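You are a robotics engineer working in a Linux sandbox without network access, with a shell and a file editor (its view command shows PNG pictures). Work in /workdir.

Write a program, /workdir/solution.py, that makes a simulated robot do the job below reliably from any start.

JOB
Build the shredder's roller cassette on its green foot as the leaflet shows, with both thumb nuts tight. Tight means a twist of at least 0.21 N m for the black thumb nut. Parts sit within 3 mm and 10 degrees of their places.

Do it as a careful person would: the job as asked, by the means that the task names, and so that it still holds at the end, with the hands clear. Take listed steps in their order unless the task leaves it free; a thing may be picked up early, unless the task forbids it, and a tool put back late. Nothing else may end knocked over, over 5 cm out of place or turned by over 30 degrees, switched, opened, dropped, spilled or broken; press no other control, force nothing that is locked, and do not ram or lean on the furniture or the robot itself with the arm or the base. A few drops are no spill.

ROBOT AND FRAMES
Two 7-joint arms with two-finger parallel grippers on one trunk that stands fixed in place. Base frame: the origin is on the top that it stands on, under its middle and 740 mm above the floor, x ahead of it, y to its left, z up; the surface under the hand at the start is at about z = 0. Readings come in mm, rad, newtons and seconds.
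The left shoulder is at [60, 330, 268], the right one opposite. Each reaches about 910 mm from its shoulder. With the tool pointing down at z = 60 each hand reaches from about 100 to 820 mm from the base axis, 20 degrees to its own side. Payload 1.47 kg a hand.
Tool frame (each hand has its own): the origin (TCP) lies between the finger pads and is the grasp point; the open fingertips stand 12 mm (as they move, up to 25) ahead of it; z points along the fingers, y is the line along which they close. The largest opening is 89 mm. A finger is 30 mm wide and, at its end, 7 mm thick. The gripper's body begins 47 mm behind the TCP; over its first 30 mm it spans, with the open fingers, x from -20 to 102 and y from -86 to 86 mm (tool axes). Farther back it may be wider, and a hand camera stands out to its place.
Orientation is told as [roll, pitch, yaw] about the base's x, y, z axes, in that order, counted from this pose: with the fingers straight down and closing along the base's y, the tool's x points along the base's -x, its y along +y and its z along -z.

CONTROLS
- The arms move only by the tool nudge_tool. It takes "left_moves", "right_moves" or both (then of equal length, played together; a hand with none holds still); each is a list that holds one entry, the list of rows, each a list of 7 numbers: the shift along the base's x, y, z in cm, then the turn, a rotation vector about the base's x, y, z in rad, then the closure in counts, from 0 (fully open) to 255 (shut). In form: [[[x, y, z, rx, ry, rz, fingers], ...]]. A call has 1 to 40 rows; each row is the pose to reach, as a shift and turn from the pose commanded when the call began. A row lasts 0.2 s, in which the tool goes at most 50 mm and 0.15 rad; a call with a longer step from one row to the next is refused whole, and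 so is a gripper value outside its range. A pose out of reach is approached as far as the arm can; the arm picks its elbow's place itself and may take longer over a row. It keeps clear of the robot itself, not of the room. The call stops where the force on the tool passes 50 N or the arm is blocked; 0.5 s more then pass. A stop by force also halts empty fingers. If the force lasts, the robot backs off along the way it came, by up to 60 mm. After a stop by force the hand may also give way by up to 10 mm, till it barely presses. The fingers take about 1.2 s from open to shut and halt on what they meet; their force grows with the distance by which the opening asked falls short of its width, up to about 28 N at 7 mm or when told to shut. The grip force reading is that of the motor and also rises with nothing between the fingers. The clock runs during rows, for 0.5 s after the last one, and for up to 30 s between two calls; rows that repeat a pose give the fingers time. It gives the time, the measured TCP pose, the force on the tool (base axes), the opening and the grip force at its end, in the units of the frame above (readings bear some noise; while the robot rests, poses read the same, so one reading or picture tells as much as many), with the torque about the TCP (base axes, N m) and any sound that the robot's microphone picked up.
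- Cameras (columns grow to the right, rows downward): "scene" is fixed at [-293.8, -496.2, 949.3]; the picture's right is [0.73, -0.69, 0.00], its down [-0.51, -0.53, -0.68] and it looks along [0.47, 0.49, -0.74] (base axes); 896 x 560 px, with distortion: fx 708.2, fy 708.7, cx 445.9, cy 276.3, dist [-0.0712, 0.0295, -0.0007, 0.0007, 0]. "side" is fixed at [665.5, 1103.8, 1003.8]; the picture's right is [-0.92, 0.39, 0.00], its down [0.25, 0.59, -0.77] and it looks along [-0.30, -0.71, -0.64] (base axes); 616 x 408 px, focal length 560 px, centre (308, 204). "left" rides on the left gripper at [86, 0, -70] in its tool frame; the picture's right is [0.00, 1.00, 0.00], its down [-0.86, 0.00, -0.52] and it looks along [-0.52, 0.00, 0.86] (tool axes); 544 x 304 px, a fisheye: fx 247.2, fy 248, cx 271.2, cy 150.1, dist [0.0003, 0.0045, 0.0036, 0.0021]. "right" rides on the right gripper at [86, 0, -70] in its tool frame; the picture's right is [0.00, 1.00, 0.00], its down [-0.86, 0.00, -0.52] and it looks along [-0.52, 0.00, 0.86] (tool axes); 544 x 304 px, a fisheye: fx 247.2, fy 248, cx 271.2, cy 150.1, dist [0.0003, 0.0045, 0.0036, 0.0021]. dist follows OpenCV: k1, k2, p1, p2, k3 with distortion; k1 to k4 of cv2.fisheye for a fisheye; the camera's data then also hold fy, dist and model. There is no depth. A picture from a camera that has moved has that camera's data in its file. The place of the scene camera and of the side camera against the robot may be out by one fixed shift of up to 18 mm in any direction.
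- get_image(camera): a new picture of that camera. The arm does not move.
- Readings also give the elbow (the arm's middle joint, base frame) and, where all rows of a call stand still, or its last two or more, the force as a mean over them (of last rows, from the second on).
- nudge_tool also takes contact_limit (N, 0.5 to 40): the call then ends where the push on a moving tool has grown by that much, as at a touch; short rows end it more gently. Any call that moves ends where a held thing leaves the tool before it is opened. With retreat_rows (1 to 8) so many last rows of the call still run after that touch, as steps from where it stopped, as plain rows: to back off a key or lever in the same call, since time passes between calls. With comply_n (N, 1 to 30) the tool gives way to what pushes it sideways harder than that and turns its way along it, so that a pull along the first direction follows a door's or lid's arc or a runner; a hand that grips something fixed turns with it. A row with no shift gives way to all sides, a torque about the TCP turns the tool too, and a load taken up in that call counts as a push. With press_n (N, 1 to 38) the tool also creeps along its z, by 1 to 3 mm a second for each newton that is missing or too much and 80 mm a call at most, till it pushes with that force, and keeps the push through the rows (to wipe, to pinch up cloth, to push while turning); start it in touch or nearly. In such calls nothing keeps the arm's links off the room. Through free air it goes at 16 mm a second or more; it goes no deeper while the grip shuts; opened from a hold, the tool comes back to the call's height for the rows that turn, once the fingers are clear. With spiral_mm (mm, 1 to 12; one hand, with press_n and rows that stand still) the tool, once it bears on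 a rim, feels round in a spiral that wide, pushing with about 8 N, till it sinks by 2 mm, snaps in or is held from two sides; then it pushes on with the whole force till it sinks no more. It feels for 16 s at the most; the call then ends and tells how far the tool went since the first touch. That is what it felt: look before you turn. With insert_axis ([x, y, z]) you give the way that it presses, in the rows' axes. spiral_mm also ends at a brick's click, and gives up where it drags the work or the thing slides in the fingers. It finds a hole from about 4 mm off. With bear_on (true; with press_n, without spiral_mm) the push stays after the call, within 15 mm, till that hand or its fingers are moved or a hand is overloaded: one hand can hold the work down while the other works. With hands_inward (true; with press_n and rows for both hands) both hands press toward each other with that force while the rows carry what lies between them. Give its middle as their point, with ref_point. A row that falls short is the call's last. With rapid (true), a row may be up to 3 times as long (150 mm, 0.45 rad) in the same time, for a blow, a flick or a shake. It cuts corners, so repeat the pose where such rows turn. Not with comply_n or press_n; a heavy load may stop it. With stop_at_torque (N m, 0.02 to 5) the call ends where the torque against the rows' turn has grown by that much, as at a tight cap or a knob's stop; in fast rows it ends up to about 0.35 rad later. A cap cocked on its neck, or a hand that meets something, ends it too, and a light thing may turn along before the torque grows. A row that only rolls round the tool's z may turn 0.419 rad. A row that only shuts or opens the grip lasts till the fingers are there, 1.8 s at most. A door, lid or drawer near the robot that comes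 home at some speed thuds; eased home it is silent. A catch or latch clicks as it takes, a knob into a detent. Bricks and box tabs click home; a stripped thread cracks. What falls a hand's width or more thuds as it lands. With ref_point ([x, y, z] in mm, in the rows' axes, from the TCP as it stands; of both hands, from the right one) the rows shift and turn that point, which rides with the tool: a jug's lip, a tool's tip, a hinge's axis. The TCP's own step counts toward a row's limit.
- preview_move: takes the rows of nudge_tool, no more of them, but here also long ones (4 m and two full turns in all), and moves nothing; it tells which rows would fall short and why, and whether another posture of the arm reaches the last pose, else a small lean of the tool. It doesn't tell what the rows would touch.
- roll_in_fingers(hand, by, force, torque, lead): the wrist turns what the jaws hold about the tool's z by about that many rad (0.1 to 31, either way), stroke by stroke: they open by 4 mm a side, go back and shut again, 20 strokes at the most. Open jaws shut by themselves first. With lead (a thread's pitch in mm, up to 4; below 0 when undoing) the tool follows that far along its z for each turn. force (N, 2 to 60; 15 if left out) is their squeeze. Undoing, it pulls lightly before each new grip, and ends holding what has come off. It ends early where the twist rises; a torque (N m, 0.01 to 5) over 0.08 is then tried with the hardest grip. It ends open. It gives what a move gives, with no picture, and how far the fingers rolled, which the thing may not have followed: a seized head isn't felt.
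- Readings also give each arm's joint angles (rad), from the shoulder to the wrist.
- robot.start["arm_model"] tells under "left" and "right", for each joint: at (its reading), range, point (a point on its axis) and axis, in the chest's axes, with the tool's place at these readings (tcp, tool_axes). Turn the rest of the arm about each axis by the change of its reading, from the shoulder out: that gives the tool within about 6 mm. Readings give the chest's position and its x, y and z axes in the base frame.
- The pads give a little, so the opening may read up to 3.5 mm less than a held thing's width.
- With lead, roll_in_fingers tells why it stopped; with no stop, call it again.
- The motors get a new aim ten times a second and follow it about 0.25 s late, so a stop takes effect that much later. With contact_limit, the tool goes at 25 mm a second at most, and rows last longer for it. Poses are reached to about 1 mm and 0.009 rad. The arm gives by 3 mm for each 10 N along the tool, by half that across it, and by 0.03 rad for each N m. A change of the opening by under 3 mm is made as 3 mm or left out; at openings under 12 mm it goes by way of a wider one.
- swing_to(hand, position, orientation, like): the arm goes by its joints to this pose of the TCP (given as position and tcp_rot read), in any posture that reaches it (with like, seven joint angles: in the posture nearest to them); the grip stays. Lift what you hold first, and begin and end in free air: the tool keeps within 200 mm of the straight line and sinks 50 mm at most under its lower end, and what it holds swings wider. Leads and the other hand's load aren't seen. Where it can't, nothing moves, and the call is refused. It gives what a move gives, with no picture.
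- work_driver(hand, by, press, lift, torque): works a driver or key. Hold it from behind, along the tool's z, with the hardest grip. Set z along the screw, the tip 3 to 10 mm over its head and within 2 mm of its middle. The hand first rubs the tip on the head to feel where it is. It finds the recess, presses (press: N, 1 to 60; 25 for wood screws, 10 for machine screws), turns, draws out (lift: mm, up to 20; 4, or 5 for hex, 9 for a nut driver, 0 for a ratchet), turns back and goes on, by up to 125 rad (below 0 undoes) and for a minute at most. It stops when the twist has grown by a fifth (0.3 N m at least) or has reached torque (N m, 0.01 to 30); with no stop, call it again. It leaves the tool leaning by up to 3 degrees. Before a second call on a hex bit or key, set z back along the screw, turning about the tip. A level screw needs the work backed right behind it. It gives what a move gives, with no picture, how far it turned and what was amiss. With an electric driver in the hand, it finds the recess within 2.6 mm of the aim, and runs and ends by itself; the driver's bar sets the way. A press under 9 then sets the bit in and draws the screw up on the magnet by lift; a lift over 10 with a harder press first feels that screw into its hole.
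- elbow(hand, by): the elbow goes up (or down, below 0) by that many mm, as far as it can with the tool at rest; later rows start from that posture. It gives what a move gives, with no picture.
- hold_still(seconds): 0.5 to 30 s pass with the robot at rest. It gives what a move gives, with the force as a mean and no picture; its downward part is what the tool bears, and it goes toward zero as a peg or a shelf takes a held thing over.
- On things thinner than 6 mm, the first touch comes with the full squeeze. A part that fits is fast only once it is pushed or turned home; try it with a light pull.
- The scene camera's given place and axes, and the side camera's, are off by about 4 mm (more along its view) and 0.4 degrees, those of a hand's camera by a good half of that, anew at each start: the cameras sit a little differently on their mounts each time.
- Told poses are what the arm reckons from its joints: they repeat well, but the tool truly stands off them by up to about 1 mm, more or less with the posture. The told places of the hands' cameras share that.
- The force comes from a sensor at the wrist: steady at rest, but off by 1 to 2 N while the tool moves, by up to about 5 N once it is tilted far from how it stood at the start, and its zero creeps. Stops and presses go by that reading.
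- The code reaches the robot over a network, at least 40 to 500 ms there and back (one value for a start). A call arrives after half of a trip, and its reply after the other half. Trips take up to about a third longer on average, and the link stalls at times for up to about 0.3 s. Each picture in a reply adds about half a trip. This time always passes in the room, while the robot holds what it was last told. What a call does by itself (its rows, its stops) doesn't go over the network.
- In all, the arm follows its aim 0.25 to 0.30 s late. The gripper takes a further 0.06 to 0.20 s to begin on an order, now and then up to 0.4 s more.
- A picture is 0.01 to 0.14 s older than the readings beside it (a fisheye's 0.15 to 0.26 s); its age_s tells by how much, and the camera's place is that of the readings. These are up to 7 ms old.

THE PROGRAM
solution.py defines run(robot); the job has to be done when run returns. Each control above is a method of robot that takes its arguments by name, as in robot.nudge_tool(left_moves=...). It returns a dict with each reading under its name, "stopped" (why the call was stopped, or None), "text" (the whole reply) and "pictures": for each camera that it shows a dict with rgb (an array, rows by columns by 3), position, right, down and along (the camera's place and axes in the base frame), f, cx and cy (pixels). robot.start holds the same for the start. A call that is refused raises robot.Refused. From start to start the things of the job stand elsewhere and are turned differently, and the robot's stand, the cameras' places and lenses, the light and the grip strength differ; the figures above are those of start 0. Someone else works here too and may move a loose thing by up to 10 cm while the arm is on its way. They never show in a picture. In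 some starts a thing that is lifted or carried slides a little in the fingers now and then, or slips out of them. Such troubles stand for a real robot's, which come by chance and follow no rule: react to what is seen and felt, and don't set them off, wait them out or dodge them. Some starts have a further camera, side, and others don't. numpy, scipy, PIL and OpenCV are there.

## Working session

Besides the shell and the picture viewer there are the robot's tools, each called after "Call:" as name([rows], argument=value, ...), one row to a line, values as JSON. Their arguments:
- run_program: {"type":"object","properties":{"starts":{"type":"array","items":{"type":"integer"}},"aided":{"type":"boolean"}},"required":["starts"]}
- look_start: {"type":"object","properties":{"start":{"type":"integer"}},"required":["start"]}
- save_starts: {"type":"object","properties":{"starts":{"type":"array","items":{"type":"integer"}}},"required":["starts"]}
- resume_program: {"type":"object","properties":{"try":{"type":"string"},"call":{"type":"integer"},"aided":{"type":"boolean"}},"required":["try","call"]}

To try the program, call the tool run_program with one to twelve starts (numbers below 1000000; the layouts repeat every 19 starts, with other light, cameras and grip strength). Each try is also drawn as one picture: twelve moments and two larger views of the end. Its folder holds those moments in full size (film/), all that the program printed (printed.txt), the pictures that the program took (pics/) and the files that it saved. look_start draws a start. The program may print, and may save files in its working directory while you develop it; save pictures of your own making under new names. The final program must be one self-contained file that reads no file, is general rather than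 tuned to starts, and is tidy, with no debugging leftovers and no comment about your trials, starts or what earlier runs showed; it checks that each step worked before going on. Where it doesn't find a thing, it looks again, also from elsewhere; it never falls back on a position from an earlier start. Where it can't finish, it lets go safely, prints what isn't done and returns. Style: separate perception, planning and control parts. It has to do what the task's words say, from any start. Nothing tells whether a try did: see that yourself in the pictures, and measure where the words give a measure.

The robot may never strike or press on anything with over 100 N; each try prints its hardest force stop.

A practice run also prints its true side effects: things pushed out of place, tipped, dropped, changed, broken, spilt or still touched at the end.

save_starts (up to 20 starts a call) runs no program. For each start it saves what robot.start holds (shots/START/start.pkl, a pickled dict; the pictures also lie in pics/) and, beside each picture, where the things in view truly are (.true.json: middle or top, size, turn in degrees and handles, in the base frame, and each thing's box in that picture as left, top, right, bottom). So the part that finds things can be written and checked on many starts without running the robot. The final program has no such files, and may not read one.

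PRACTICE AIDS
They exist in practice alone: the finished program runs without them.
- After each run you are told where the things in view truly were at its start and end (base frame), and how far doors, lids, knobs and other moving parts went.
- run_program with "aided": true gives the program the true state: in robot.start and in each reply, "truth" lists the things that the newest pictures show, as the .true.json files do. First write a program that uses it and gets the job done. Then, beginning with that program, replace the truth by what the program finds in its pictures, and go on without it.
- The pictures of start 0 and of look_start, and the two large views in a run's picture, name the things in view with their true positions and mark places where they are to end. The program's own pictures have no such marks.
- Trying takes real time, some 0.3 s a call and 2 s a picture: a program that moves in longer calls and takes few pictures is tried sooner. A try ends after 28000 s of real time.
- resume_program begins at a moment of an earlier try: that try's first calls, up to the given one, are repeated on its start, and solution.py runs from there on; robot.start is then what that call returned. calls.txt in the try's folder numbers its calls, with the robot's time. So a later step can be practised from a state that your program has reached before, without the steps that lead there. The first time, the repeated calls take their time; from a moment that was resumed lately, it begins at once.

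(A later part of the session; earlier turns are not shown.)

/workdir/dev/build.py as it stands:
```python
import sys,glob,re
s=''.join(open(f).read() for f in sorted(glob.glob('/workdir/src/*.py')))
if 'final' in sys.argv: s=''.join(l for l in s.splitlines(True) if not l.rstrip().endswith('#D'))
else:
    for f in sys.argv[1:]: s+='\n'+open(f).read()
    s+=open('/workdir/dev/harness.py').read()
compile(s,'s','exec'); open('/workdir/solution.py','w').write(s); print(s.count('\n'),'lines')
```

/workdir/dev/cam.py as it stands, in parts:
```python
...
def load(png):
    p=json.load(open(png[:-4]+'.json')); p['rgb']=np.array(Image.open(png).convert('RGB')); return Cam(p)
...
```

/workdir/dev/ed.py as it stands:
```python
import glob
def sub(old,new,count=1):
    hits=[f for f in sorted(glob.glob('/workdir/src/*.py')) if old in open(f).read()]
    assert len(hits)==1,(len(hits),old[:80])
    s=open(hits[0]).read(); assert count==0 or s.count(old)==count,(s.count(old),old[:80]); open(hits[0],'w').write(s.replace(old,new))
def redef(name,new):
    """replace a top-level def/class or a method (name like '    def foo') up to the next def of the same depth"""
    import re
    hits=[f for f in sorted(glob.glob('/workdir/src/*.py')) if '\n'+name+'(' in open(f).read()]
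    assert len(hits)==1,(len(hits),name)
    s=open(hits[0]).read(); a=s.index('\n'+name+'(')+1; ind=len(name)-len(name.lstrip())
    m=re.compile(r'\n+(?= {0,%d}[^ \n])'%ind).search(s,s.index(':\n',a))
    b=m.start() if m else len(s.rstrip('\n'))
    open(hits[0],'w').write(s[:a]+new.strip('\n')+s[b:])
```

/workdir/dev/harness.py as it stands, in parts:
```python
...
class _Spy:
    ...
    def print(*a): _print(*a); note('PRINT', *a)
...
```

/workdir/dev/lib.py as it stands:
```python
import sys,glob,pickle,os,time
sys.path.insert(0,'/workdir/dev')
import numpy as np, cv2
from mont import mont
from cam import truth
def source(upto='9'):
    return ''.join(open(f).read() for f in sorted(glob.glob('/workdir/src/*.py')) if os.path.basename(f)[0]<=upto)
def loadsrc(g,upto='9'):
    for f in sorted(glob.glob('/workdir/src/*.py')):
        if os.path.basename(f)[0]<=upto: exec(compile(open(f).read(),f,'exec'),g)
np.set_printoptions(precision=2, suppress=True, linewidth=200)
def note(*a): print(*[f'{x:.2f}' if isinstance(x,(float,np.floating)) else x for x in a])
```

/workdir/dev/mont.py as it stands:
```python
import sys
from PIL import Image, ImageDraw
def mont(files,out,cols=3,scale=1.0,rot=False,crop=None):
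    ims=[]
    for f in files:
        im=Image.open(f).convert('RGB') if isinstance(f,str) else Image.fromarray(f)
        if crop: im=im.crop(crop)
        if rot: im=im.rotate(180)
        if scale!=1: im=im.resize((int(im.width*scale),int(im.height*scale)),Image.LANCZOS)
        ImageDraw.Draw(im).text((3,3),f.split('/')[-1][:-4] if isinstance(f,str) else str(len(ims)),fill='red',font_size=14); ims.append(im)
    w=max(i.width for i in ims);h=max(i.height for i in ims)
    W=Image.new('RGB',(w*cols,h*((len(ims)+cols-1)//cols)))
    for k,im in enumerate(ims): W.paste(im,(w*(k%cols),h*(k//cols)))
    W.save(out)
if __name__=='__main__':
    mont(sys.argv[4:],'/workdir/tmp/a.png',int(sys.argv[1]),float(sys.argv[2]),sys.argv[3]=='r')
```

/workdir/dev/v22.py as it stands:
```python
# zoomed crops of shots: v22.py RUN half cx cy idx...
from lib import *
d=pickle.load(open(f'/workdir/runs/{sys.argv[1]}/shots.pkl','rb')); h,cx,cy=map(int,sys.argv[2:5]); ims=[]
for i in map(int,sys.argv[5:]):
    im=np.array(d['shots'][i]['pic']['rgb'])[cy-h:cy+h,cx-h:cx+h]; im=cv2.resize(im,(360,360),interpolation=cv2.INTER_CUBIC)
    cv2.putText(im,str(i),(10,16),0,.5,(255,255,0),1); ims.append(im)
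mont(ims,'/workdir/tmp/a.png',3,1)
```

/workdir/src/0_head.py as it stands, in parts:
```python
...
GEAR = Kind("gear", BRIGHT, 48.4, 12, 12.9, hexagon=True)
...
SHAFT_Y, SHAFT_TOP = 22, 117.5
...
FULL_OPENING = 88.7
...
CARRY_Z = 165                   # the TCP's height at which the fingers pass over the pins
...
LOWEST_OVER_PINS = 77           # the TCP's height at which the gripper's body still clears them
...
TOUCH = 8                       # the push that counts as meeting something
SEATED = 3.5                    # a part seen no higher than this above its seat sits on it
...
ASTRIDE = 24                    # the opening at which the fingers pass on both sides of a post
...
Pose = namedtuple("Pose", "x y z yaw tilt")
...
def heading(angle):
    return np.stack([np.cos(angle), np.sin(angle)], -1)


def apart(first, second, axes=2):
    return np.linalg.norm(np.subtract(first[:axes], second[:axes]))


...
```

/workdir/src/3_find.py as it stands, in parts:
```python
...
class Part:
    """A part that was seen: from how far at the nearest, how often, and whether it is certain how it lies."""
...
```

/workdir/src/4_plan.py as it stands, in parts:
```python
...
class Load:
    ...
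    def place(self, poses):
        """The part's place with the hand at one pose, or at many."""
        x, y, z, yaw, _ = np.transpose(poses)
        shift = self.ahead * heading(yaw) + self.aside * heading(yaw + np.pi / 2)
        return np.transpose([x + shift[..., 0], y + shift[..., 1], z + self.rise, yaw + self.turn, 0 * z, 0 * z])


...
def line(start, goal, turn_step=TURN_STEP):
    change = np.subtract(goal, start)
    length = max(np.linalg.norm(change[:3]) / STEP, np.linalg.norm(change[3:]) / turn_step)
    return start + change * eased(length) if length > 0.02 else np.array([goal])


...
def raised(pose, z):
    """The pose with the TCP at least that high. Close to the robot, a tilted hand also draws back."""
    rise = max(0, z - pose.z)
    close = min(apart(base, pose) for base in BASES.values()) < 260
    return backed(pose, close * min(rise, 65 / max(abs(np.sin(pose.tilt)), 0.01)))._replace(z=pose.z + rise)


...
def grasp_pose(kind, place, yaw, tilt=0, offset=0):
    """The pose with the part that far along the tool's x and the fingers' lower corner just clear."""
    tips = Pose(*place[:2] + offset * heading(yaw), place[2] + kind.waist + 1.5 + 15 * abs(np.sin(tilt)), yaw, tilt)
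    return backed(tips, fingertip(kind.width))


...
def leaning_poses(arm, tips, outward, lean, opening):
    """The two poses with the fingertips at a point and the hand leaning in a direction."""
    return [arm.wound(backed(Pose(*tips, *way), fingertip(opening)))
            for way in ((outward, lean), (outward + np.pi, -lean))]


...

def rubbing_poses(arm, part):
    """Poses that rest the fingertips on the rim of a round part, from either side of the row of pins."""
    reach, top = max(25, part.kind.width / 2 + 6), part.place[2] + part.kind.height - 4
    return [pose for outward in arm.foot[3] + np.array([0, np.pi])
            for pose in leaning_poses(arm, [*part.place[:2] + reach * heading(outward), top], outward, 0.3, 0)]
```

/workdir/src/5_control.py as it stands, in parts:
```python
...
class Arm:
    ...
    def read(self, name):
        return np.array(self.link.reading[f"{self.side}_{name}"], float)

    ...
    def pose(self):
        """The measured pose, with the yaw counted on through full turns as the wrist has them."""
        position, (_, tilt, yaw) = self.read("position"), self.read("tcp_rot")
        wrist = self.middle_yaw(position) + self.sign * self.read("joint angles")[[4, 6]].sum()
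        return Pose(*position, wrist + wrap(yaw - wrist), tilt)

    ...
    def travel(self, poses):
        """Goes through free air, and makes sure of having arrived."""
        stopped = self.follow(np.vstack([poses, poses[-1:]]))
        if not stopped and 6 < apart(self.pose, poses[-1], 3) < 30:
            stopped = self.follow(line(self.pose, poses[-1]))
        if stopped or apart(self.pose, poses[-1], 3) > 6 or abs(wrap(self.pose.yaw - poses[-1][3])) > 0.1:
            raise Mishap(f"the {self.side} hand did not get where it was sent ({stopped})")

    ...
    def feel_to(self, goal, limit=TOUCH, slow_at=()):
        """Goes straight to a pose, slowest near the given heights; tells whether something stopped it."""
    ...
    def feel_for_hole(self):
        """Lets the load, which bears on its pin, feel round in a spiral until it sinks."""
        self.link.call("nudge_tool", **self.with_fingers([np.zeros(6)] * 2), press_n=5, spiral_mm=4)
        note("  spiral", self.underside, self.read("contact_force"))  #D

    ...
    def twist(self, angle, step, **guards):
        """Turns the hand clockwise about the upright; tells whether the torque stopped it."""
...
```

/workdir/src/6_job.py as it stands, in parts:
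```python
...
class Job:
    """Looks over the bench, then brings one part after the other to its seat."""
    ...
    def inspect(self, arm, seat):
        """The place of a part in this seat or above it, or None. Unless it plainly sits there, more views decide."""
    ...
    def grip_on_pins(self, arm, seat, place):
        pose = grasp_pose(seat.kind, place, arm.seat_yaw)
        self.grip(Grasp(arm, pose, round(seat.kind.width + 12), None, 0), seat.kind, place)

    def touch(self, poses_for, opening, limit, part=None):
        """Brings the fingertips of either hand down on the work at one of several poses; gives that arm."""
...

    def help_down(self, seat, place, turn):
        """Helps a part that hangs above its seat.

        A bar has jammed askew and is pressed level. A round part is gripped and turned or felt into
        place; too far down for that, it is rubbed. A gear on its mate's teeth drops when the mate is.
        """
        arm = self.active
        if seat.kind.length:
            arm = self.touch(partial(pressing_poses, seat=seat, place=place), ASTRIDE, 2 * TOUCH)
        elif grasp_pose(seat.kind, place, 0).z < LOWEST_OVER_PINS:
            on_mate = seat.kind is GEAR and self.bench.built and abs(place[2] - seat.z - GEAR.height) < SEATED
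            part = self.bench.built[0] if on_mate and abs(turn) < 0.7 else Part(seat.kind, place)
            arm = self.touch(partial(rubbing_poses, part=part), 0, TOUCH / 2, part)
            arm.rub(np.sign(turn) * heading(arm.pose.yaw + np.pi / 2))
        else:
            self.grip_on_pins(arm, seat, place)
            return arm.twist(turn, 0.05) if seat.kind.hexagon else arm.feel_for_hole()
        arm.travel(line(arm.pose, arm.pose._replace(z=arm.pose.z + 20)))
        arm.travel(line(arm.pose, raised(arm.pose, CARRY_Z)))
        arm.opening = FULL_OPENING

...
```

```bash
cd /workdir && cat > dev/v23.py <<'E'
# gear story: truth (z,yaw,tilt), touches, rubs
import sys,re
for run in sys.argv[1:]:
    out=[];last=None;on=False
    for l in open(f'/workdir/runs/{run}/log.txt'):
        l=l.strip(); v=[float(x) for x in re.findall(r'-?\d+\.?\d*',l)]
        if l.startswith('truth cream') and 15<v[2]<100:
            s='g(z%d y%d t%d)'%tuple(v[2:5])
            if s!=last: out.append(s)
            last=s
        elif l.startswith('touched'): out.append('T%s[%d,%d,%.0f] dz%.1f'%(l.split()[1][0],v[0],v[1],v[2],v[7]))
        elif l.startswith('rubbed'): out.append('R z%.1f F%s'%(v[2],v[5:8]))
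        elif l.startswith(('FORCED','HANGS')): out.append(l)
    print(run,' '.join(out))
E
python3 dev/v23.py 036_start{9,11,2,14,3,12}
```

```text
036_start9 g(z24 y90 t0) Tr[367,72,49] dz2.1 FORCED -1 g(z24 y93 t0) g(z24 y159 t0)
036_start11 g(z24 y90 t0) Tr[367,-229,49] dz1.4 FORCED -1 g(z24 y93 t0) g(z35 y40 t3) HANGS 10.88 Tr[367,-229,49] dz1.9 R z50.9 F[0.4, 1.5, 3.7] g(z35 y40 t4) HANGS 10.60 Tr[367,-229,49] dz1.9 R z51.4 F[0.0, -2.1, 4.9] g(z24 y38 t0)
036_start2 g(z24 y150 t0) Tl[317,122,49] dz2.0 FORCED -1 g(z24 y153 t0) g(z24 y160 t0)
036_start14 g(z24 y153 t0) Tl[367,171,49] dz1.9 FORCED 1 g(z24 y149 t0) g(z24 y-140 t0)
036_start3 g(z24 y90 t0) Tl[367,72,49] dz1.6 FORCED 1 g(z24 y88 t0) g(z35 y-140 t3) HANGS 10.66 Tl[367,72,49] dz1.6 R z51.0 F[1.4, 1.5, 3.6] g(z24 y-143 t0)
036_start12 g(z24 y-29 t0) Tl[367,72,49] dz1.9 FORCED -1 g(z24 y-25 t0) g(z35 y100 t3) HANGS 10.88 Tl[367,72,49] dz2.0 R z50.6 F[0.8, 2.5, 5.0] g(z35 y100 t4) HANGS 11.03 Tl[367,72,49] dz2.1 R z51.3 F[-0.3, -1.4, 5.2] HANGS 10.90 Tl[367,72,49] dz1.6 R z50.8 F[1.3, 1.8, 3.3] HANGS 10.84 Tl[367,72,49] dz2.2 R z51.2 F[0.3, -2.6, 4.6] HANGS 11.04 Tl[367,72,49] dz1.9 R z50.7 F[0.9, 2.0, 3.1] HANGS 11.29 Tl[366,27,60] dz2.2 R z61.2 F[1.3, -1.9, 3.9] HANGS 11.36 Tl[367,27,61] dz0.6 R z61.3 F[0.4, 3.2, 5.8] HANGS 11.60 Tl[367,72,49] dz1.9 R z50.8 F[0.8, -1.4, 4.5] g(z24 y100 t0)
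```

```bash
cd /workdir && cat > dev/v24.py <<'E'
from lib import *
for run in sys.argv[1:]:
    d=pickle.load(open(f'/workdir/runs/{run}/shots.pkl','rb')); last=None; out=[]
    for i,s in enumerate(d['shots']):
        g=sorted([(t['centre'][1],t['centre'][2],t['yaw'],t['tilt']) for t in s['truth'] or [] if 'cream' in t['name'] and 15<t['centre'][2]<60],reverse=True)
        g=' '.join('z%d y%d t%d'%x[1:] for x in g)
        if g!=last and g: out.append(f'#{i} {g}')
        last=g
    print(run,' | '.join(out))
E
cd dev; python3 v24.py 036_start{11,3,12} 035_start7; python3 v22.py 036_start12 60 272 120 33 34 35 36 37 38
```

```text
036_start11 #24 z24 y90 t0 | #25 z24 y93 t0 | #29 z24 y92 t0 z35 y40 t3 | #34 z24 y92 t0 z35 y40 t4 | #39 z24 y95 t0 z24 y38 t0
036_start3 #26 z24 y90 t0 | #27 z24 y88 t0 | #30 z24 y92 t0 z35 y-140 t3 | #35 z24 y91 t0 z24 y-143 t0
036_start12 #26 z24 y-29 t0 | #27 z24 y-25 t0 | #35 z24 y-26 t0 z35 y100 t3 | #40 z24 y-26 t0 z35 y100 t4 | #50 z24 y-27 t0 z35 y100 t4 | #55 z24 y-26 t0 z35 y100 t4 | #60 z24 y-27 t0 z35 y100 t4 | #75 z24 y-27 t0 z24 y100 t0
035_start7 #21 z24 y42 t0 | #38 z24 y42 t0 z35 y55 t4 | #63 z24 y43 t0 z35 y54 t4 | #68 z24 y42 t0 z24 y60 t0
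```

View /workdir/tmp/a.png

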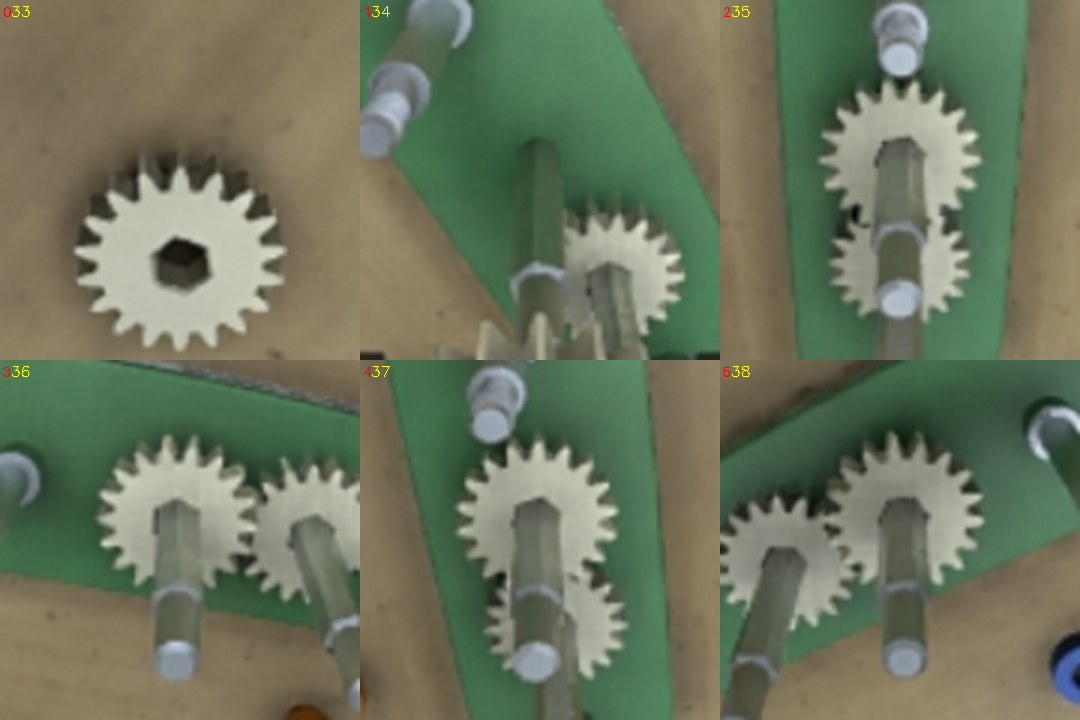

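```bash
cd /workdir/dev && cat > e44.py <<'E'
from ed import *
redef('def rubbing_poses','''
def grazing_poses(arm, part, side):
    """Poses from which the shut fingertips, going toward the foot's middle, graze a part's rim on this side."""
    outward, along = arm.foot[3] + np.pi * (side < 0), (part.place[:2] - arm.foot[:2]) / SHAFT_Y
    tips = part.place[:2] + (part.kind.width / 2 + 10) * heading(outward) + 28 * along
    return leaning_poses(arm, [*tips, part.place[2] + part.kind.height - 8], outward, 0.25, 0)
''')
redef('    def rub','@@')
sub('@@\n\n','')
redef('    def help_down','''
    def graze(self, part, side):
        """Turns a round part on its shaft, as far as its play goes, by a light push on its rim; gives the arm."""
        arm = self.touch(partial(grazing_poses, part=part, side=side), 0, TOUCH, part)
        start = arm.pose
        x, y = start[:2] + 16 * (arm.foot[:2] - part.place[:2]) / SHAFT_Y
        arm.feel_to(start._replace(x=x, y=y), TOUCH, slow_at=[start.z])
        note("  grazed", apart(arm.pose, start), arm.read("contact_force"))  #D
        arm.travel(line(arm.pose, start))
        return arm

    def help_down(self, seat, place, turn):
        """Helps a part that hangs above its seat.

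        A bar has jammed askew and is pressed level. A round part is gripped and turned or felt into
        place; too far down for that, it is grazed. A gear on its mate's teeth drops as the mate turns.
        """
        arm = self.active
        if seat.kind.length:
            arm = self.touch(partial(pressing_poses, seat=seat, place=place), ASTRIDE, 2 * TOUCH)
        elif grasp_pose(seat.kind, place, 0).z < LOWEST_OVER_PINS:
            on_mate = seat.kind is GEAR and self.bench.built and abs(place[2] - seat.z - GEAR.height) < SEATED
            arm = self.graze(self.bench.built[0] if on_mate and abs(turn) < 0.6 else Part(seat.kind, place), turn)
        else:
            self.grip_on_pins(arm, seat, place)
            return arm.twist(turn, 0.05) if seat.kind.hexagon else arm.feel_for_hole()
        arm.travel(line(arm.pose, raised(arm.pose, CARRY_Z)))
        arm.opening = FULL_OPENING
''')
E
python3 e44.py && cat > x_gears.py <<'E'
_leaflet = leaflet
def leaflet(): return _leaflet()[:2]
_fill = Job.fill
def _f(self, seat):
    _fill(self, seat)
    if len(self.bench.built) == 1:
        s = 1 if int(self.link.reading['time'] * 10) % 2 else -1
        arm = self.graze(self.bench.built[0], s)
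        arm.travel(line(arm.pose, raised(arm.pose, CARRY_Z))); arm.opening = FULL_OPENING
        note('FORCED', s); self.inspect(arm, seat)
Job.fill = _f
E
sed -i "s/elif l.startswith('rubbed'): out.append('R z%.1f F%s'%(v\[2\],v\[5:8\]))/elif l.startswith('grazed'): out.append('G %.1f F%s'%(v[0],v[1:4]))/" v23.py
cd .. && python3 dev/build.py dev/x_gears.py; grep -n "def feel_for_hole" -A8 src/5_control.py
```

```text
1840 lines
195:    def feel_for_hole(self):
196-        """Lets the load, which bears on its pin, feel round in a spiral until it sinks."""
197-        self.link.call("nudge_tool", **self.with_fingers([np.zeros(6)] * 2), press_n=5, spiral_mm=4)
198-        note("  spiral", self.underside, self.read("contact_force"))  #D
199-
200-    def twist(self, angle, step, **guards):
201-        """Turns the hand clockwise about the upright; tells whether the torque stopped it."""
202-        angles = np.linspace(0, angle, int(np.ceil(abs(angle) / step)) + 1)[1:]
203-        stopped = self.link.call("nudge_tool", **self.with_fingers([(0, 0, 0, 0, 0, -turn) for turn in angles]), **guards)
```

Call:
run_program(starts=[9,11,2,14,3,12], aided=true)

```text
start 9: the program ran to its end; ended at 2702 s after 1710 calls; force stops 0; side effects: none; picture: runs/037_start9/film.png
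truly, at the start (base frame, mm): cream gear middle [424.0, 57.0, 6.0], turned 40.0 degrees; cream gear middle [408.0, 169.0, 6.0], turned -82.0 degrees; black gear cover middle [247.0, -298.0, 4.0], turned -46.0 degrees; ribbed steel ring middle [187.0, 122.0, 6.0], turned 114.0 degrees; blue spacer middle [424.0, -42.0, 6.0], turned -99.0 degrees; ribbed steel ring middle [406.0, 434.0, 6.0], turned 98.0 degrees; blue spacer middle [447.0, -373.0, 6.0], turned 28.0 degrees; ribbed steel ring middle [488.0, 145.0, 6.0], turned -109.0 degrees; blue spacer middle [185.0, -161.0, 6.0], turned -123.0 degrees; ribbed steel ring middle [199.0, 293.0, 6.0], turned 37.0 degrees; blue spacer middle [488.0, -43.0, 6.0], turned -7.0 degrees; ribbed steel ring middle [501.0, 311.0, 6.0], turned 29.0 degrees; blue spacer middle [390.0, -350.0, 6.0], turned 134.0 degrees; green end plate middle [565.0, -227.0, 5.0], turned -55.0 degrees; bronze bush middle [345.0, 269.0, 9.0], turned -175.0 degrees; bronze bush middle [227.0, 218.0, 9.0], turned -38.0 degrees
truly, at the end (base frame, mm): cream gear middle [330.0, 72.0, 24.0], turned 94.0 degrees; cream gear middle [330.0, 28.0, 24.0], turned 158.0 degrees; black gear cover middle [247.0, -298.0, 4.0], turned -46.0 degrees; ribbed steel ring middle [187.0, 122.0, 6.0], turned 114.0 degrees; blue spacer middle [424.0, -42.0, 6.0], turned -99.0 degrees; ribbed steel ring middle [406.0, 434.0, 6.0], turned 98.0 degrees; blue spacer middle [447.0, -373.0, 6.0], turned 28.0 degrees; ribbed steel ring middle [488.0, 145.0, 6.0], turned -109.0 degrees; blue spacer middle [185.0, -161.0, 6.0], turned -123.0 degrees; ribbed steel ring middle [199.0, 293.0, 6.0], turned 37.0 degrees; blue spacer middle [488.0, -43.0, 6.0], turned -7.0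 degrees; ribbed steel ring middle [501.0, 311.0, 6.0], turned 29.0 degrees; blue spacer middle [390.0, -350.0, 6.0], turned 134.0 degrees; green end plate middle [565.0, -227.0, 5.0], turned -55.0 degrees; bronze bush middle [345.0, 269.0, 9.0], turned -175.0 degrees; bronze bush middle [227.0, 218.0, 9.0], turned -38.0 degrees
Trying again, as the gear does not go down to its seat.
Trying again, as the gear does not go down to its seat.
Trying again, as the gear does not go down to its seat.
Trying again, as the gear does not go down to its seat.
Trying again, as the gear does not go down to its seat.
Trying again, as the gear does not go down to its seat.
Trying again, as the gear does not go down to its seat.
Trying again, as the gear does not go down to its seat.
The cassette is built and both thumb nuts are tight.
sim 2702 s, real 1734 s, cpu 104 s, 1710 calls, 425 pics

start 11: the program ran to its end; ended at 310 s after 172 calls; force stops 0; side effects: none; picture: runs/037_start11/film.png
truly, at the start (base frame, mm): cream gear middle [271.0, -39.0, 6.0], turned 114.0 degrees; cream gear middle [135.0, -163.0, 6.0], turned 34.0 degrees; black gear cover middle [175.0, -514.0, 4.0], turned 28.0 degrees; ribbed steel ring middle [139.0, -5.0, 6.0], turned 100.0 degrees; blue spacer middle [487.0, -200.0, 6.0], turned -95.0 degrees; ribbed steel ring middle [456.0, -347.0, 6.0], turned -172.0 degrees; blue spacer middle [179.0, -267.0, 6.0], turned 87.0 degrees; ribbed steel ring middle [235.0, 66.0, 6.0], turned 78.0 degrees; blue spacer middle [336.0, -616.0, 6.0], turned -77.0 degrees; ribbed steel ring middle [367.0, 69.0, 6.0], turned -13.0 degrees; blue spacer middle [280.0, -678.0, 6.0], turned 103.0 degrees; ribbed steel ring middle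 [612.0, 40.0, 6.0], turned -172.0 degrees; blue spacer middle [167.0, -347.0, 6.0], turned 34.0 degrees; green end plate middle [459.0, -592.0, 5.0], turned -108.0 degrees; bronze bush middle [334.0, -505.0, 9.0], turned -150.0 degrees; bronze bush middle [442.0, -38.0, 9.0], turned 74.0 degrees
truly, at the end (base frame, mm): cream gear middle [330.0, -228.0, 24.0], turned 85.0 degrees; cream gear middle [330.0, -272.0, 24.0], turned 44.0 degrees; black gear cover middle [175.0, -514.0, 4.0], turned 28.0 degrees; ribbed steel ring middle [139.0, -5.0, 6.0], turned 100.0 degrees; blue spacer middle [487.0, -200.0, 6.0], turned -95.0 degrees; ribbed steel ring middle [456.0, -347.0, 6.0], turned -172.0 degrees; blue spacer middle [179.0, -267.0, 6.0], turned 87.0 degrees; ribbed steel ring middle [235.0, 66.0, 6.0], turned 78.0 degrees; blue spacer middle [336.0, -616.0, 6.0], turned -77.0 degrees; ribbed steel ring middle [367.0, 69.0, 6.0], turned -13.0 degrees; blue spacer middle [280.0, -678.0, 6.0], turned 103.0 degrees; ribbed steel ring middle [612.0, 40.0, 6.0], turned -172.0 degrees; blue spacer middle [167.0, -347.0, 6.0], turned 34.0 degrees; green end plate middle [459.0, -592.0, 5.0], turned -108.0 degrees; bronze bush middle [334.0, -505.0, 9.0], turned -150.0 degrees; bronze bush middle [442.0, -38.0, 9.0], turned 74.0 degrees
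The cassette is built and both thumb nuts are tight.
sim 310 s, real 200 s, cpu 22 s, 172 calls, 44 pics

start 2: the program ran to its end; ended at 919 s after 565 calls; force stops 0; side effects: none; picture: runs/037_start2/film.png
truly, at the start (base frame, mm): cream gear middle [215.0, 315.0, 6.0], turned 169.0 degrees; cream gear middle [192.0, 532.0, 6.0], turned -143.0 degrees; black gear cover middle [120.0, -93.0, 4.0], turned -91.0 degrees; ribbed steel ring middle [104.0, 484.0, 6.0], turned 30.0 degrees; blue spacer middle [228.0, -161.0, 6.0], turned -35.0 degrees; ribbed steel ring middle [348.0, 302.0, 6.0], turned 157.0 degrees; blue spacer middle [399.0, 64.0, 6.0], turned 70.0 degrees; ribbed steel ring middle [401.0, 499.0, 6.0], turned -55.0 degrees; blue spacer middle [233.0, -352.0, 6.0], turned 145.0 degrees; ribbed steel ring middle [394.0, 412.0, 6.0], turned 90.0 degrees; blue spacer middle [276.0, -106.0, 6.0], turned 168.0 degrees; ribbed steel ring middle [197.0, 161.0, 6.0], turned 45.0 degrees; blue spacer middle [510.0, -163.0, 6.0], turned -90.0 degrees; green end plate middle [377.0, -162.0, 5.0], turned -87.0 degrees; bronze bush middle [248.0, -19.0, 9.0], turned 105.0 degrees; bronze bush middle [203.0, -13.0, 9.0], turned 71.0 degrees
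truly, at the end (base frame, mm): cream gear middle [280.0, 78.0, 24.0], turned 157.0 degrees; cream gear middle [280.0, 122.0, 24.0], turned 155.0 degrees; black gear cover middle [120.0, -93.0, 4.0], turned -91.0 degrees; ribbed steel ring middle [104.0, 484.0, 6.0], turned 30.0 degrees; blue spacer middle [228.0, -161.0, 6.0], turned -35.0 degrees; ribbed steel ring middle [348.0, 302.0, 6.0], turned 157.0 degrees; blue spacer middle [399.0, 64.0, 6.0], turned 70.0 degrees; ribbed steel ring middle [401.0, 499.0, 6.0], turned -55.0 degrees; blue spacer middle [233.0, -352.0, 6.0], turned 145.0 degrees; ribbed steel ring middle [394.0, 412.0, 6.0], turned 90.0 degrees; blue spacer middle [276.0, -106.0, 6.0], turned 168.0 degrees; ribbed steel ring middle [197.0, 161.0, 6.0], turned 45.0 degrees; blue spacer middle [510.0, -163.0, 6.0], turned -90.0 degrees; green end plate middle [377.0, -162.0, 5.0], turned -87.0 degrees; bronze bush middle [248.0, -19.0, 9.0], turned 105.0 degrees; bronze bush middle [203.0, -13.0, 9.0], turned 71.0 degrees
Trying again, as the gear does not go down to its seat.
Trying again, as the gear does not go down to its seat.
The cassette is built and both thumb nuts are tight.
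sim 919 s, real 599 s, cpu 42 s, 565 calls, 140 pics

start 14: the program ran to its end; ended at 291 s after 177 calls; force stops 0; side effects: none; picture: runs/037_start14/film.png
truly, at the start (base frame, mm): cream gear middle [135.0, 202.0, 6.0], turned -95.0 degrees; cream gear middle [369.0, 450.0, 6.0], turned -138.0 degrees; black gear cover middle [313.0, -76.0, 4.0], turned -79.0 degrees; ribbed steel ring middle [483.0, 284.0, 6.0], turned -80.0 degrees; blue spacer middle [110.0, 38.0, 6.0], turned -177.0 degrees; ribbed steel ring middle [315.0, 325.0, 6.0], turned 44.0 degrees; blue spacer middle [167.0, 93.0, 6.0], turned 24.0 degrees; ribbed steel ring middle [252.0, 419.0, 6.0], turned 160.0 degrees; blue spacer middle [358.0, -296.0, 6.0], turned -88.0 degrees; ribbed steel ring middle [475.0, 550.0, 6.0], turned -144.0 degrees; blue spacer middle [134.0, -146.0, 6.0], turned 4.0 degrees; ribbed steel ring middle [484.0, 463.0, 6.0], turned -3.0 degrees; blue spacer middle [229.0, -246.0, 6.0], turned -173.0 degrees; green end plate middle [561.0, -140.0, 5.0], turned 24.0 degrees; bronze bush middle [249.0, 151.0, 9.0], turned 146.0 degrees; bronze bush middle [498.0, 375.0, 9.0], turned -12.0 degrees
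truly, at the end (base frame, mm): cream gear middle [330.0, 128.0, 24.0], turned -144.0 degrees; cream gear middle [330.0, 172.0, 24.0], turned 155.0 degrees; black gear cover middle [313.0, -76.0, 4.0], turned -79.0 degrees; ribbed steel ring middle [483.0, 284.0, 6.0], turned -80.0 degrees; blue spacer middle [110.0, 38.0, 6.0], turned -177.0 degrees; ribbed steel ring middle [315.0, 325.0, 6.0], turned 44.0 degrees; blue spacer middle [167.0, 93.0, 6.0], turned 24.0 degrees; ribbed steel ring middle [252.0, 419.0, 6.0], turned 160.0 degrees; blue spacer middle [358.0, -296.0, 6.0], turned -88.0 degrees; ribbed steel ring middle [475.0, 550.0, 6.0], turned -144.0 degrees; blue spacer middle [134.0, -146.0, 6.0], turned 4.0 degrees; ribbed steel ring middle [484.0, 463.0, 6.0], turned -3.0 degrees; blue spacer middle [229.0, -246.0, 6.0], turned -173.0 degrees; green end plate middle [561.0, -140.0, 5.0], turned 24.0 degrees; bronze bush middle [249.0, 151.0, 9.0], turned 146.0 degrees; bronze bush middle [498.0, 375.0, 9.0], turned -12.0 degrees
The cassette is built and both thumb nuts are tight.
sim 291 s, real 195 s, cpu 22 s, 177 calls, 45 pics

start 3: the program ran to its end; ended at 3090 s after 1926 calls; force stops 0; side effects: none; picture: runs/037_start3/film.png
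truly, at the start (base frame, mm): cream gear middle [241.0, 199.0, 6.0], turned -145.0 degrees; cream gear middle [296.0, 406.0, 6.0], turned 98.0 degrees; black gear cover middle [359.0, -282.0, 4.0], turned -101.0 degrees; ribbed steel ring middle [286.0, 486.0, 6.0], turned -93.0 degrees; blue spacer middle [102.0, -208.0, 6.0], turned 49.0 degrees; ribbed steel ring middle [418.0, 227.0, 6.0], turned 43.0 degrees; blue spacer middle [162.0, -107.0, 6.0], turned 89.0 degrees; ribbed steel ring middle [99.0, 193.0, 6.0], turned -136.0 degrees; blue spacer middle [391.0, -133.0, 6.0], turned 28.0 degrees; ribbed steel ring middle [448.0, 396.0, 6.0], turned -78.0 degrees; blue spacer middle [163.0, 42.0, 6.0], turned -80.0 degrees; ribbed steel ring middle [607.0, 295.0, 6.0], turned -102.0 degrees; blue spacer middle [425.0, -18.0, 6.0], turned -156.0 degrees; green end plate middle [511.0, -323.0, 5.0], turned -96.0 degrees; bronze bush middle [192.0, 303.0, 9.0], turned 106.0 degrees; bronze bush middle [478.0, 19.0, 9.0], turned -37.0 degrees
truly, at the end (base frame, mm): cream gear middle [330.0, 28.0, 35.0], turned -140.0 degrees; cream gear middle [330.0, 72.0, 24.0], turned 95.0 degrees; black gear cover middle [359.0, -282.0, 4.0], turned -101.0 degrees; ribbed steel ring middle [286.0, 486.0, 6.0], turned -93.0 degrees; blue spacer middle [102.0, -208.0, 6.0], turned 49.0 degrees; ribbed steel ring middle [418.0, 227.0, 6.0], turned 43.0 degrees; blue spacer middle [162.0, -107.0, 6.0], turned 89.0 degrees; ribbed steel ring middle [99.0, 193.0, 6.0], turned -136.0 degrees; blue spacer middle [391.0, -133.0, 6.0], turned 28.0 degrees; ribbed steel ring middle [448.0, 396.0, 6.0], turned -78.0 degrees; blue spacer middle [163.0, 42.0, 6.0], turned -80.0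 degrees; ribbed steel ring middle [607.0, 295.0, 6.0], turned -102.0 degrees; blue spacer middle [425.0, -18.0, 6.0], turned -156.0 degrees; green end plate middle [511.0, -323.0, 5.0], turned -96.0 degrees; bronze bush middle [192.0, 303.0, 9.0], turned 106.0 degrees; bronze bush middle [478.0, 19.0, 9.0], turned -37.0 degrees
Trying again, as the gear does not go down to its seat.
Trying again, as the gear does not go down to its seat.
Trying again, as the gear does not go down to its seat.
Trying again, as the gear does not go down to its seat.
Trying again, as the gear does not go down to its seat.
Trying again, as the gear does not go down to its seat.
Trying again, as the gear does not go down to its seat.
Trying again, as the gear does not go down to its seat.
Trying again, as the gear does not go down to its seat.
Trying again, as the gear does not go down to its seat.
Not done, as the gear could not be seated. Still to be fitted: gear.
sim 3089 s, real 1981 s, cpu 124 s, 1926 calls, 479 pics

start 12: the program ran to its end; ended at 2112 s after 1297 calls; force stops 0; side effects: none; picture: runs/037_start12/film.png
truly, at the start (base frame, mm): cream gear middle [498.0, 121.0, 6.0], turned -84.0 degrees; cream gear middle [251.0, 391.0, 6.0], turned 151.0 degrees; black gear cover middle [137.0, -132.0, 4.0], turned -103.0 degrees; ribbed steel ring middle [404.0, 423.0, 6.0], turned -82.0 degrees; blue spacer middle [227.0, -1.0, 6.0], turned 167.0 degrees; ribbed steel ring middle [94.0, 228.0, 6.0], turned 54.0 degrees; blue spacer middle [261.0, -257.0, 6.0], turned -159.0 degrees; ribbed steel ring middle [556.0, 410.0, 6.0], turned -81.0 degrees; blue spacer middle [368.0, -384.0, 6.0], turned -158.0 degrees; ribbed steel ring middle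 [234.0, 247.0, 6.0], turned 104.0 degrees; blue spacer middle [288.0, -314.0, 6.0], turned 138.0 degrees; ribbed steel ring middle [417.0, 270.0, 6.0], turned 125.0 degrees; blue spacer middle [401.0, -216.0, 6.0], turned 63.0 degrees; green end plate middle [457.0, -83.0, 5.0], turned 61.0 degrees; bronze bush middle [422.0, 102.0, 9.0], turned 30.0 degrees; bronze bush middle [302.0, -111.0, 9.0], turned 90.0 degrees
truly, at the end (base frame, mm): cream gear middle [330.0, 72.0, 24.0], turned -25.0 degrees; cream gear middle [330.0, 28.0, 24.0], turned 96.0 degrees; black gear cover middle [137.0, -132.0, 4.0], turned -103.0 degrees; ribbed steel ring middle [404.0, 423.0, 6.0], turned -82.0 degrees; blue spacer middle [227.0, -1.0, 6.0], turned 167.0 degrees; ribbed steel ring middle [94.0, 228.0, 6.0], turned 54.0 degrees; blue spacer middle [261.0, -257.0, 6.0], turned -159.0 degrees; ribbed steel ring middle [556.0, 410.0, 6.0], turned -81.0 degrees; blue spacer middle [368.0, -384.0, 6.0], turned -158.0 degrees; ribbed steel ring middle [234.0, 247.0, 6.0], turned 104.0 degrees; blue spacer middle [288.0, -314.0, 6.0], turned 138.0 degrees; ribbed steel ring middle [417.0, 270.0, 6.0], turned 125.0 degrees; blue spacer middle [401.0, -216.0, 6.0], turned 63.0 degrees; green end plate middle [457.0, -83.0, 5.0], turned 61.0 degrees; bronze bush middle [422.0, 102.0, 9.0], turned 30.0 degrees; bronze bush middle [302.0, -111.0, 9.0], turned 90.0 degrees
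Trying again, as the gear does not go down to its seat.
Trying again, as the gear does not go down to its seat.
Trying again, as the gear does not go down to its seat.
Trying again, as the gear does not go down to its seat.
Trying again, as the gear does not go down to its seat.
Trying again, as the gear does not go down to its seat.
The cassette is built and both thumb nuts are tight.
sim 2112 s, real 1351 s, cpu 87 s, 1297 calls, 321 pics
```

```bash
cd /workdir/dev; for s in 3 11 14 12; do python3 v23.py 037_start$s | cut -c1-900; python3 v24.py 037_start$s | cut -c1-500; done; rm ../runs/037_start{9,3,12}/shots.pkl
```

```text
037_start3 g(z24 y90 t0) Tl[370,100,45] dz-0.2 G 15.9 F[1.9, 0.8, 0.2] FORCED 1 g(z24 y95 t0) g(z35 y-140 t4) HANGS 10.84 Tl[370,100,45] dz0.5 G 15.4 F[1.3, 1.9, 0.1] HANGS 10.63 Tl[290,100,45] dz-0.3 G 10.9 F[0.3, 2.1, 0.7] HANGS 10.85 Tl[370,100,45] dz0.5 G 15.8 F[1.6, 2.6, 0.2] HANGS 10.78 Tl[290,100,45] dz0.8 G 11.5 F[-0.6, 7.8, 1.5] HANGS 10.85 Tl[370,0,56] dz0.2 G 14.8 F[1.9, -2.8, -0.1] g(z35 y-140 t3) HANGS 10.76 Tl[289,0,56] dz0.2 G 14.5 F[-1.6, -3.2, 1.3] g(z35 y-140 t4) HANGS 10.60 Tl[370,0,56] dz0.2 G 13.2 F[2.1, -5.3, -1.2] g(z35 y-140 t3) HANGS 10.73 Tl[290,100,45] dz0.5 G 10.6 F[0.5, 2.2, 0.2] HANGS 10.49 Tl[370,100,45] dz-0.1 G 15.7 F[1.7, 2.7, 0.6] g(z35 y-140 t4) HANGS 10.72 Tl[290,100,45] dz0.3 G 11.1 F[0.6, 2.4, 0.7] HANGS 10.89 Tl[370,100,45] dz0.0 G 15.6 F[2.5, 2.3, -0.3] HANGS 10.96 Tl[290,100,45] dz0.3 G 11.2 F[0.9, 1.7, 0.7] HANGS 10.98 Tl[370,0,56] dz-0.4 G 13.8
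037_start3 #26 z24 y90 t0 | #27 z24 y95 t0 | #34 z24 y94 t0 z35 y-140 t4 | #39 z24 y93 t0 z35 y-140 t4 | #44 z24 y95 t0 z35 y-140 t4 | #49 z24 y94 t0 z35 y-140 t4 | #54 z24 y95 t0 z35 y-140 t4 | #59 z24 y95 t0 z35 y-140 t3 | #64 z24 y95 t0 z35 y-140 t4 | #69 z24 y95 t0 z35 y-140 t3 | #84 z24 y95 t0 z35 y-140 t4 | #114 z24 y95 t0 z35 y-140 t3 | #129 z24 y95 t0 z35 y-140 t4 | #149 z24 y95 t0 z35 y-140 t3 | #159 z24 y95 t0 z35 y-140 t4 | #164 z24 y95 t0 z35 y-140 t3 | #174 z24 y95 t0 z35 y-140 t4 |
037_start11 g(z24 y89 t0) Tr[370,-201,45] dz0.1 G 10.7 F[-0.6, 1.8, 0.6] FORCED 1 g(z24 y85 t0) g(z35 y40 t3) HANGS 10.70 Tr[370,-201,45] dz-0.3 G 10.4 F[-0.7, 2.3, 0.5] HANGS 10.95 Tl[289,-202,45] dz0.0 G 14.5 F[-2.1, 1.9, 0.6] g(z24 y44 t0)
037_start11 #24 z24 y89 t0 | #25 z24 y85 t0 | #33 z24 y85 t0 z35 y40 t3 | #43 z24 y85 t0 z24 y44 t0
037_start14 g(z24 y151 t0) Tl[370,199,45] dz0.4 G 10.5 F[0.3, 1.5, 0.1] FORCED 1 g(z24 y145 t0) g(z35 y-140 t4) HANGS 10.65 Tl[370,199,45] dz0.2 G 10.6 F[0.2, 1.8, -0.3] HANGS 11.23 Tr[290,200,45] dz0.0 G 11.6 F[0.2, 1.8, -0.2] g(z24 y-144 t0)
037_start14 #25 z24 y151 t0 | #26 z24 y145 t0 | #34 z24 y146 t0 z35 y-140 t4 | #39 z24 y145 t0 z35 y-140 t4 | #44 z24 y155 t0 z24 y-144 t0
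037_start12 g(z24 y-29 t0) Tl[289,100,45] dz1.0 G 12.6 F[-1.1, 6.0, 1.1] FORCED -1 g(z24 y-25 t0) g(z35 y100 t3) HANGS 11.32 Tl[370,100,45] dz-0.1 G 15.8 F[1.4, 2.8, 0.6] g(z35 y100 t4) HANGS 11.24 Tl[289,100,45] dz0.2 G 11.6 F[0.1, 1.7, 0.2] HANGS 11.13 Tl[370,100,45] dz0.0 G 15.3 F[2.2, 2.5, -0.1] HANGS 11.40 Tl[289,100,45] dz0.3 G 11.6 F[0.4, 1.5, 0.3] HANGS 11.07 Tl[369,0,57] dz0.1 G 14.3 F[0.6, -3.8, 0.6] g(z35 y100 t3) HANGS 11.45 Tl[288,0,57] dz0.3 G 14.4 F[-0.7, -2.9, 0.1] g(z35 y100 t4) HANGS 11.43 Tl[369,0,57] dz0.1 G 13.6 F[-0.1, -4.3, -1.3] g(z35 y100 t3) HANGS 11.02 Tl[289,100,45] dz0.0 G 11.9 F[0.7, 1.8, 0.3] HANGS 11.03 Tl[370,100,45] dz0.3 G 14.6 F[1.4, 2.8, 0.5] g(z35 y100 t4) HANGS 11.37 Tl[289,100,45] dz0.4 G 11.4 F[0.1, 2.1, 0.4] HANGS 11.25 Tl[370,100,45] dz0.1 G 14.8 F[1.5, 2.7, 0.7] HANGS 11.43 Tl[289,100,45] dz-0.8 G 12.3 F[0.5, 1.7, 0.3] HANGS 11.59 Tl[369,0,57] 
037_start12 #26 z24 y-29 t0 | #27 z24 y-25 t0 | #35 z24 y-25 t0 z35 y100 t3 | #40 z24 y-25 t0 z35 y100 t4 | #60 z24 y-25 t0 z35 y100 t3 | #65 z24 y-25 t0 z35 y100 t4 | #70 z24 y-25 t0 z35 y100 t3 | #85 z24 y-25 t0 z35 y100 t4 | #105 z24 y-25 t0 z35 y100 t3 | #110 z24 y-25 t0 z35 y100 t4 | #115 z24 y-25 t0 z35 y100 t3 | #130 z24 y-25 t0 z35 y100 t4 | #160 z24 y-25 t0 z35 y100 t3 | #175 z24 y-25 t0 z35 y100 t4 | #195 z24 y-25 t0 z35 y100 t3 | #200 z24 y-25 t0 z35 y100 t4 | #205 z24 y-25 t0 z35 y10
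```

```bash
cd /workdir/dev && cat > e45.py <<'E'
from ed import *
sub('(part.kind.width / 2 + 10) * heading(outward) + 28 * along','(part.kind.width / 2 + 7) * heading(outward) + 30 * along')
redef('    def graze','''
    def graze(self, part, side):
        """Turns a round part on its shaft, as far as its play goes, by a light push on its rim; gives the arm."""
        arm = self.touch(partial(grazing_poses, part=part, side=side), 0, TOUCH, part)
        inward = np.r_[arm.foot[:2] - part.place[:2], 0, 0, 0] / SHAFT_Y
        start = arm.pose  #D
        arm.feel_to(Pose(*arm.pose + 19 * inward), TOUCH, slow_at=[arm.pose.z])
        note("  grazed", apart(arm.pose, start), arm.read("contact_force"))  #D
        arm.travel(line(arm.pose, arm.pose - 2 * inward))
        return arm
''')
sub('''            on_mate = seat.kind is GEAR and self.bench.built and abs(place[2] - seat.z - GEAR.height) < SEATED
            arm = self.graze(self.bench.built[0] if on_mate and abs(turn) < 0.6 else Part(seat.kind, place), turn)
''','''            on_mate = seat.kind is GEAR and self.bench.built and abs(place[2] - seat.z - GEAR.height) < SEATED
            arm = self.graze(self.bench.built[0] if on_mate else Part(seat.kind, place), turn)
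''')
E
python3 e45.py && cat >> x_gears.py <<'E'
_graze = Job.graze; _n = []
def _g(self, part, side):
    _n.append(1)
    if len(_n) > 8: raise RuntimeError('enough')
    return _graze(self, part, side)
Job.graze = _g
E
cd .. && python3 dev/build.py dev/x_gears.py
```

```text
1846 lines
```

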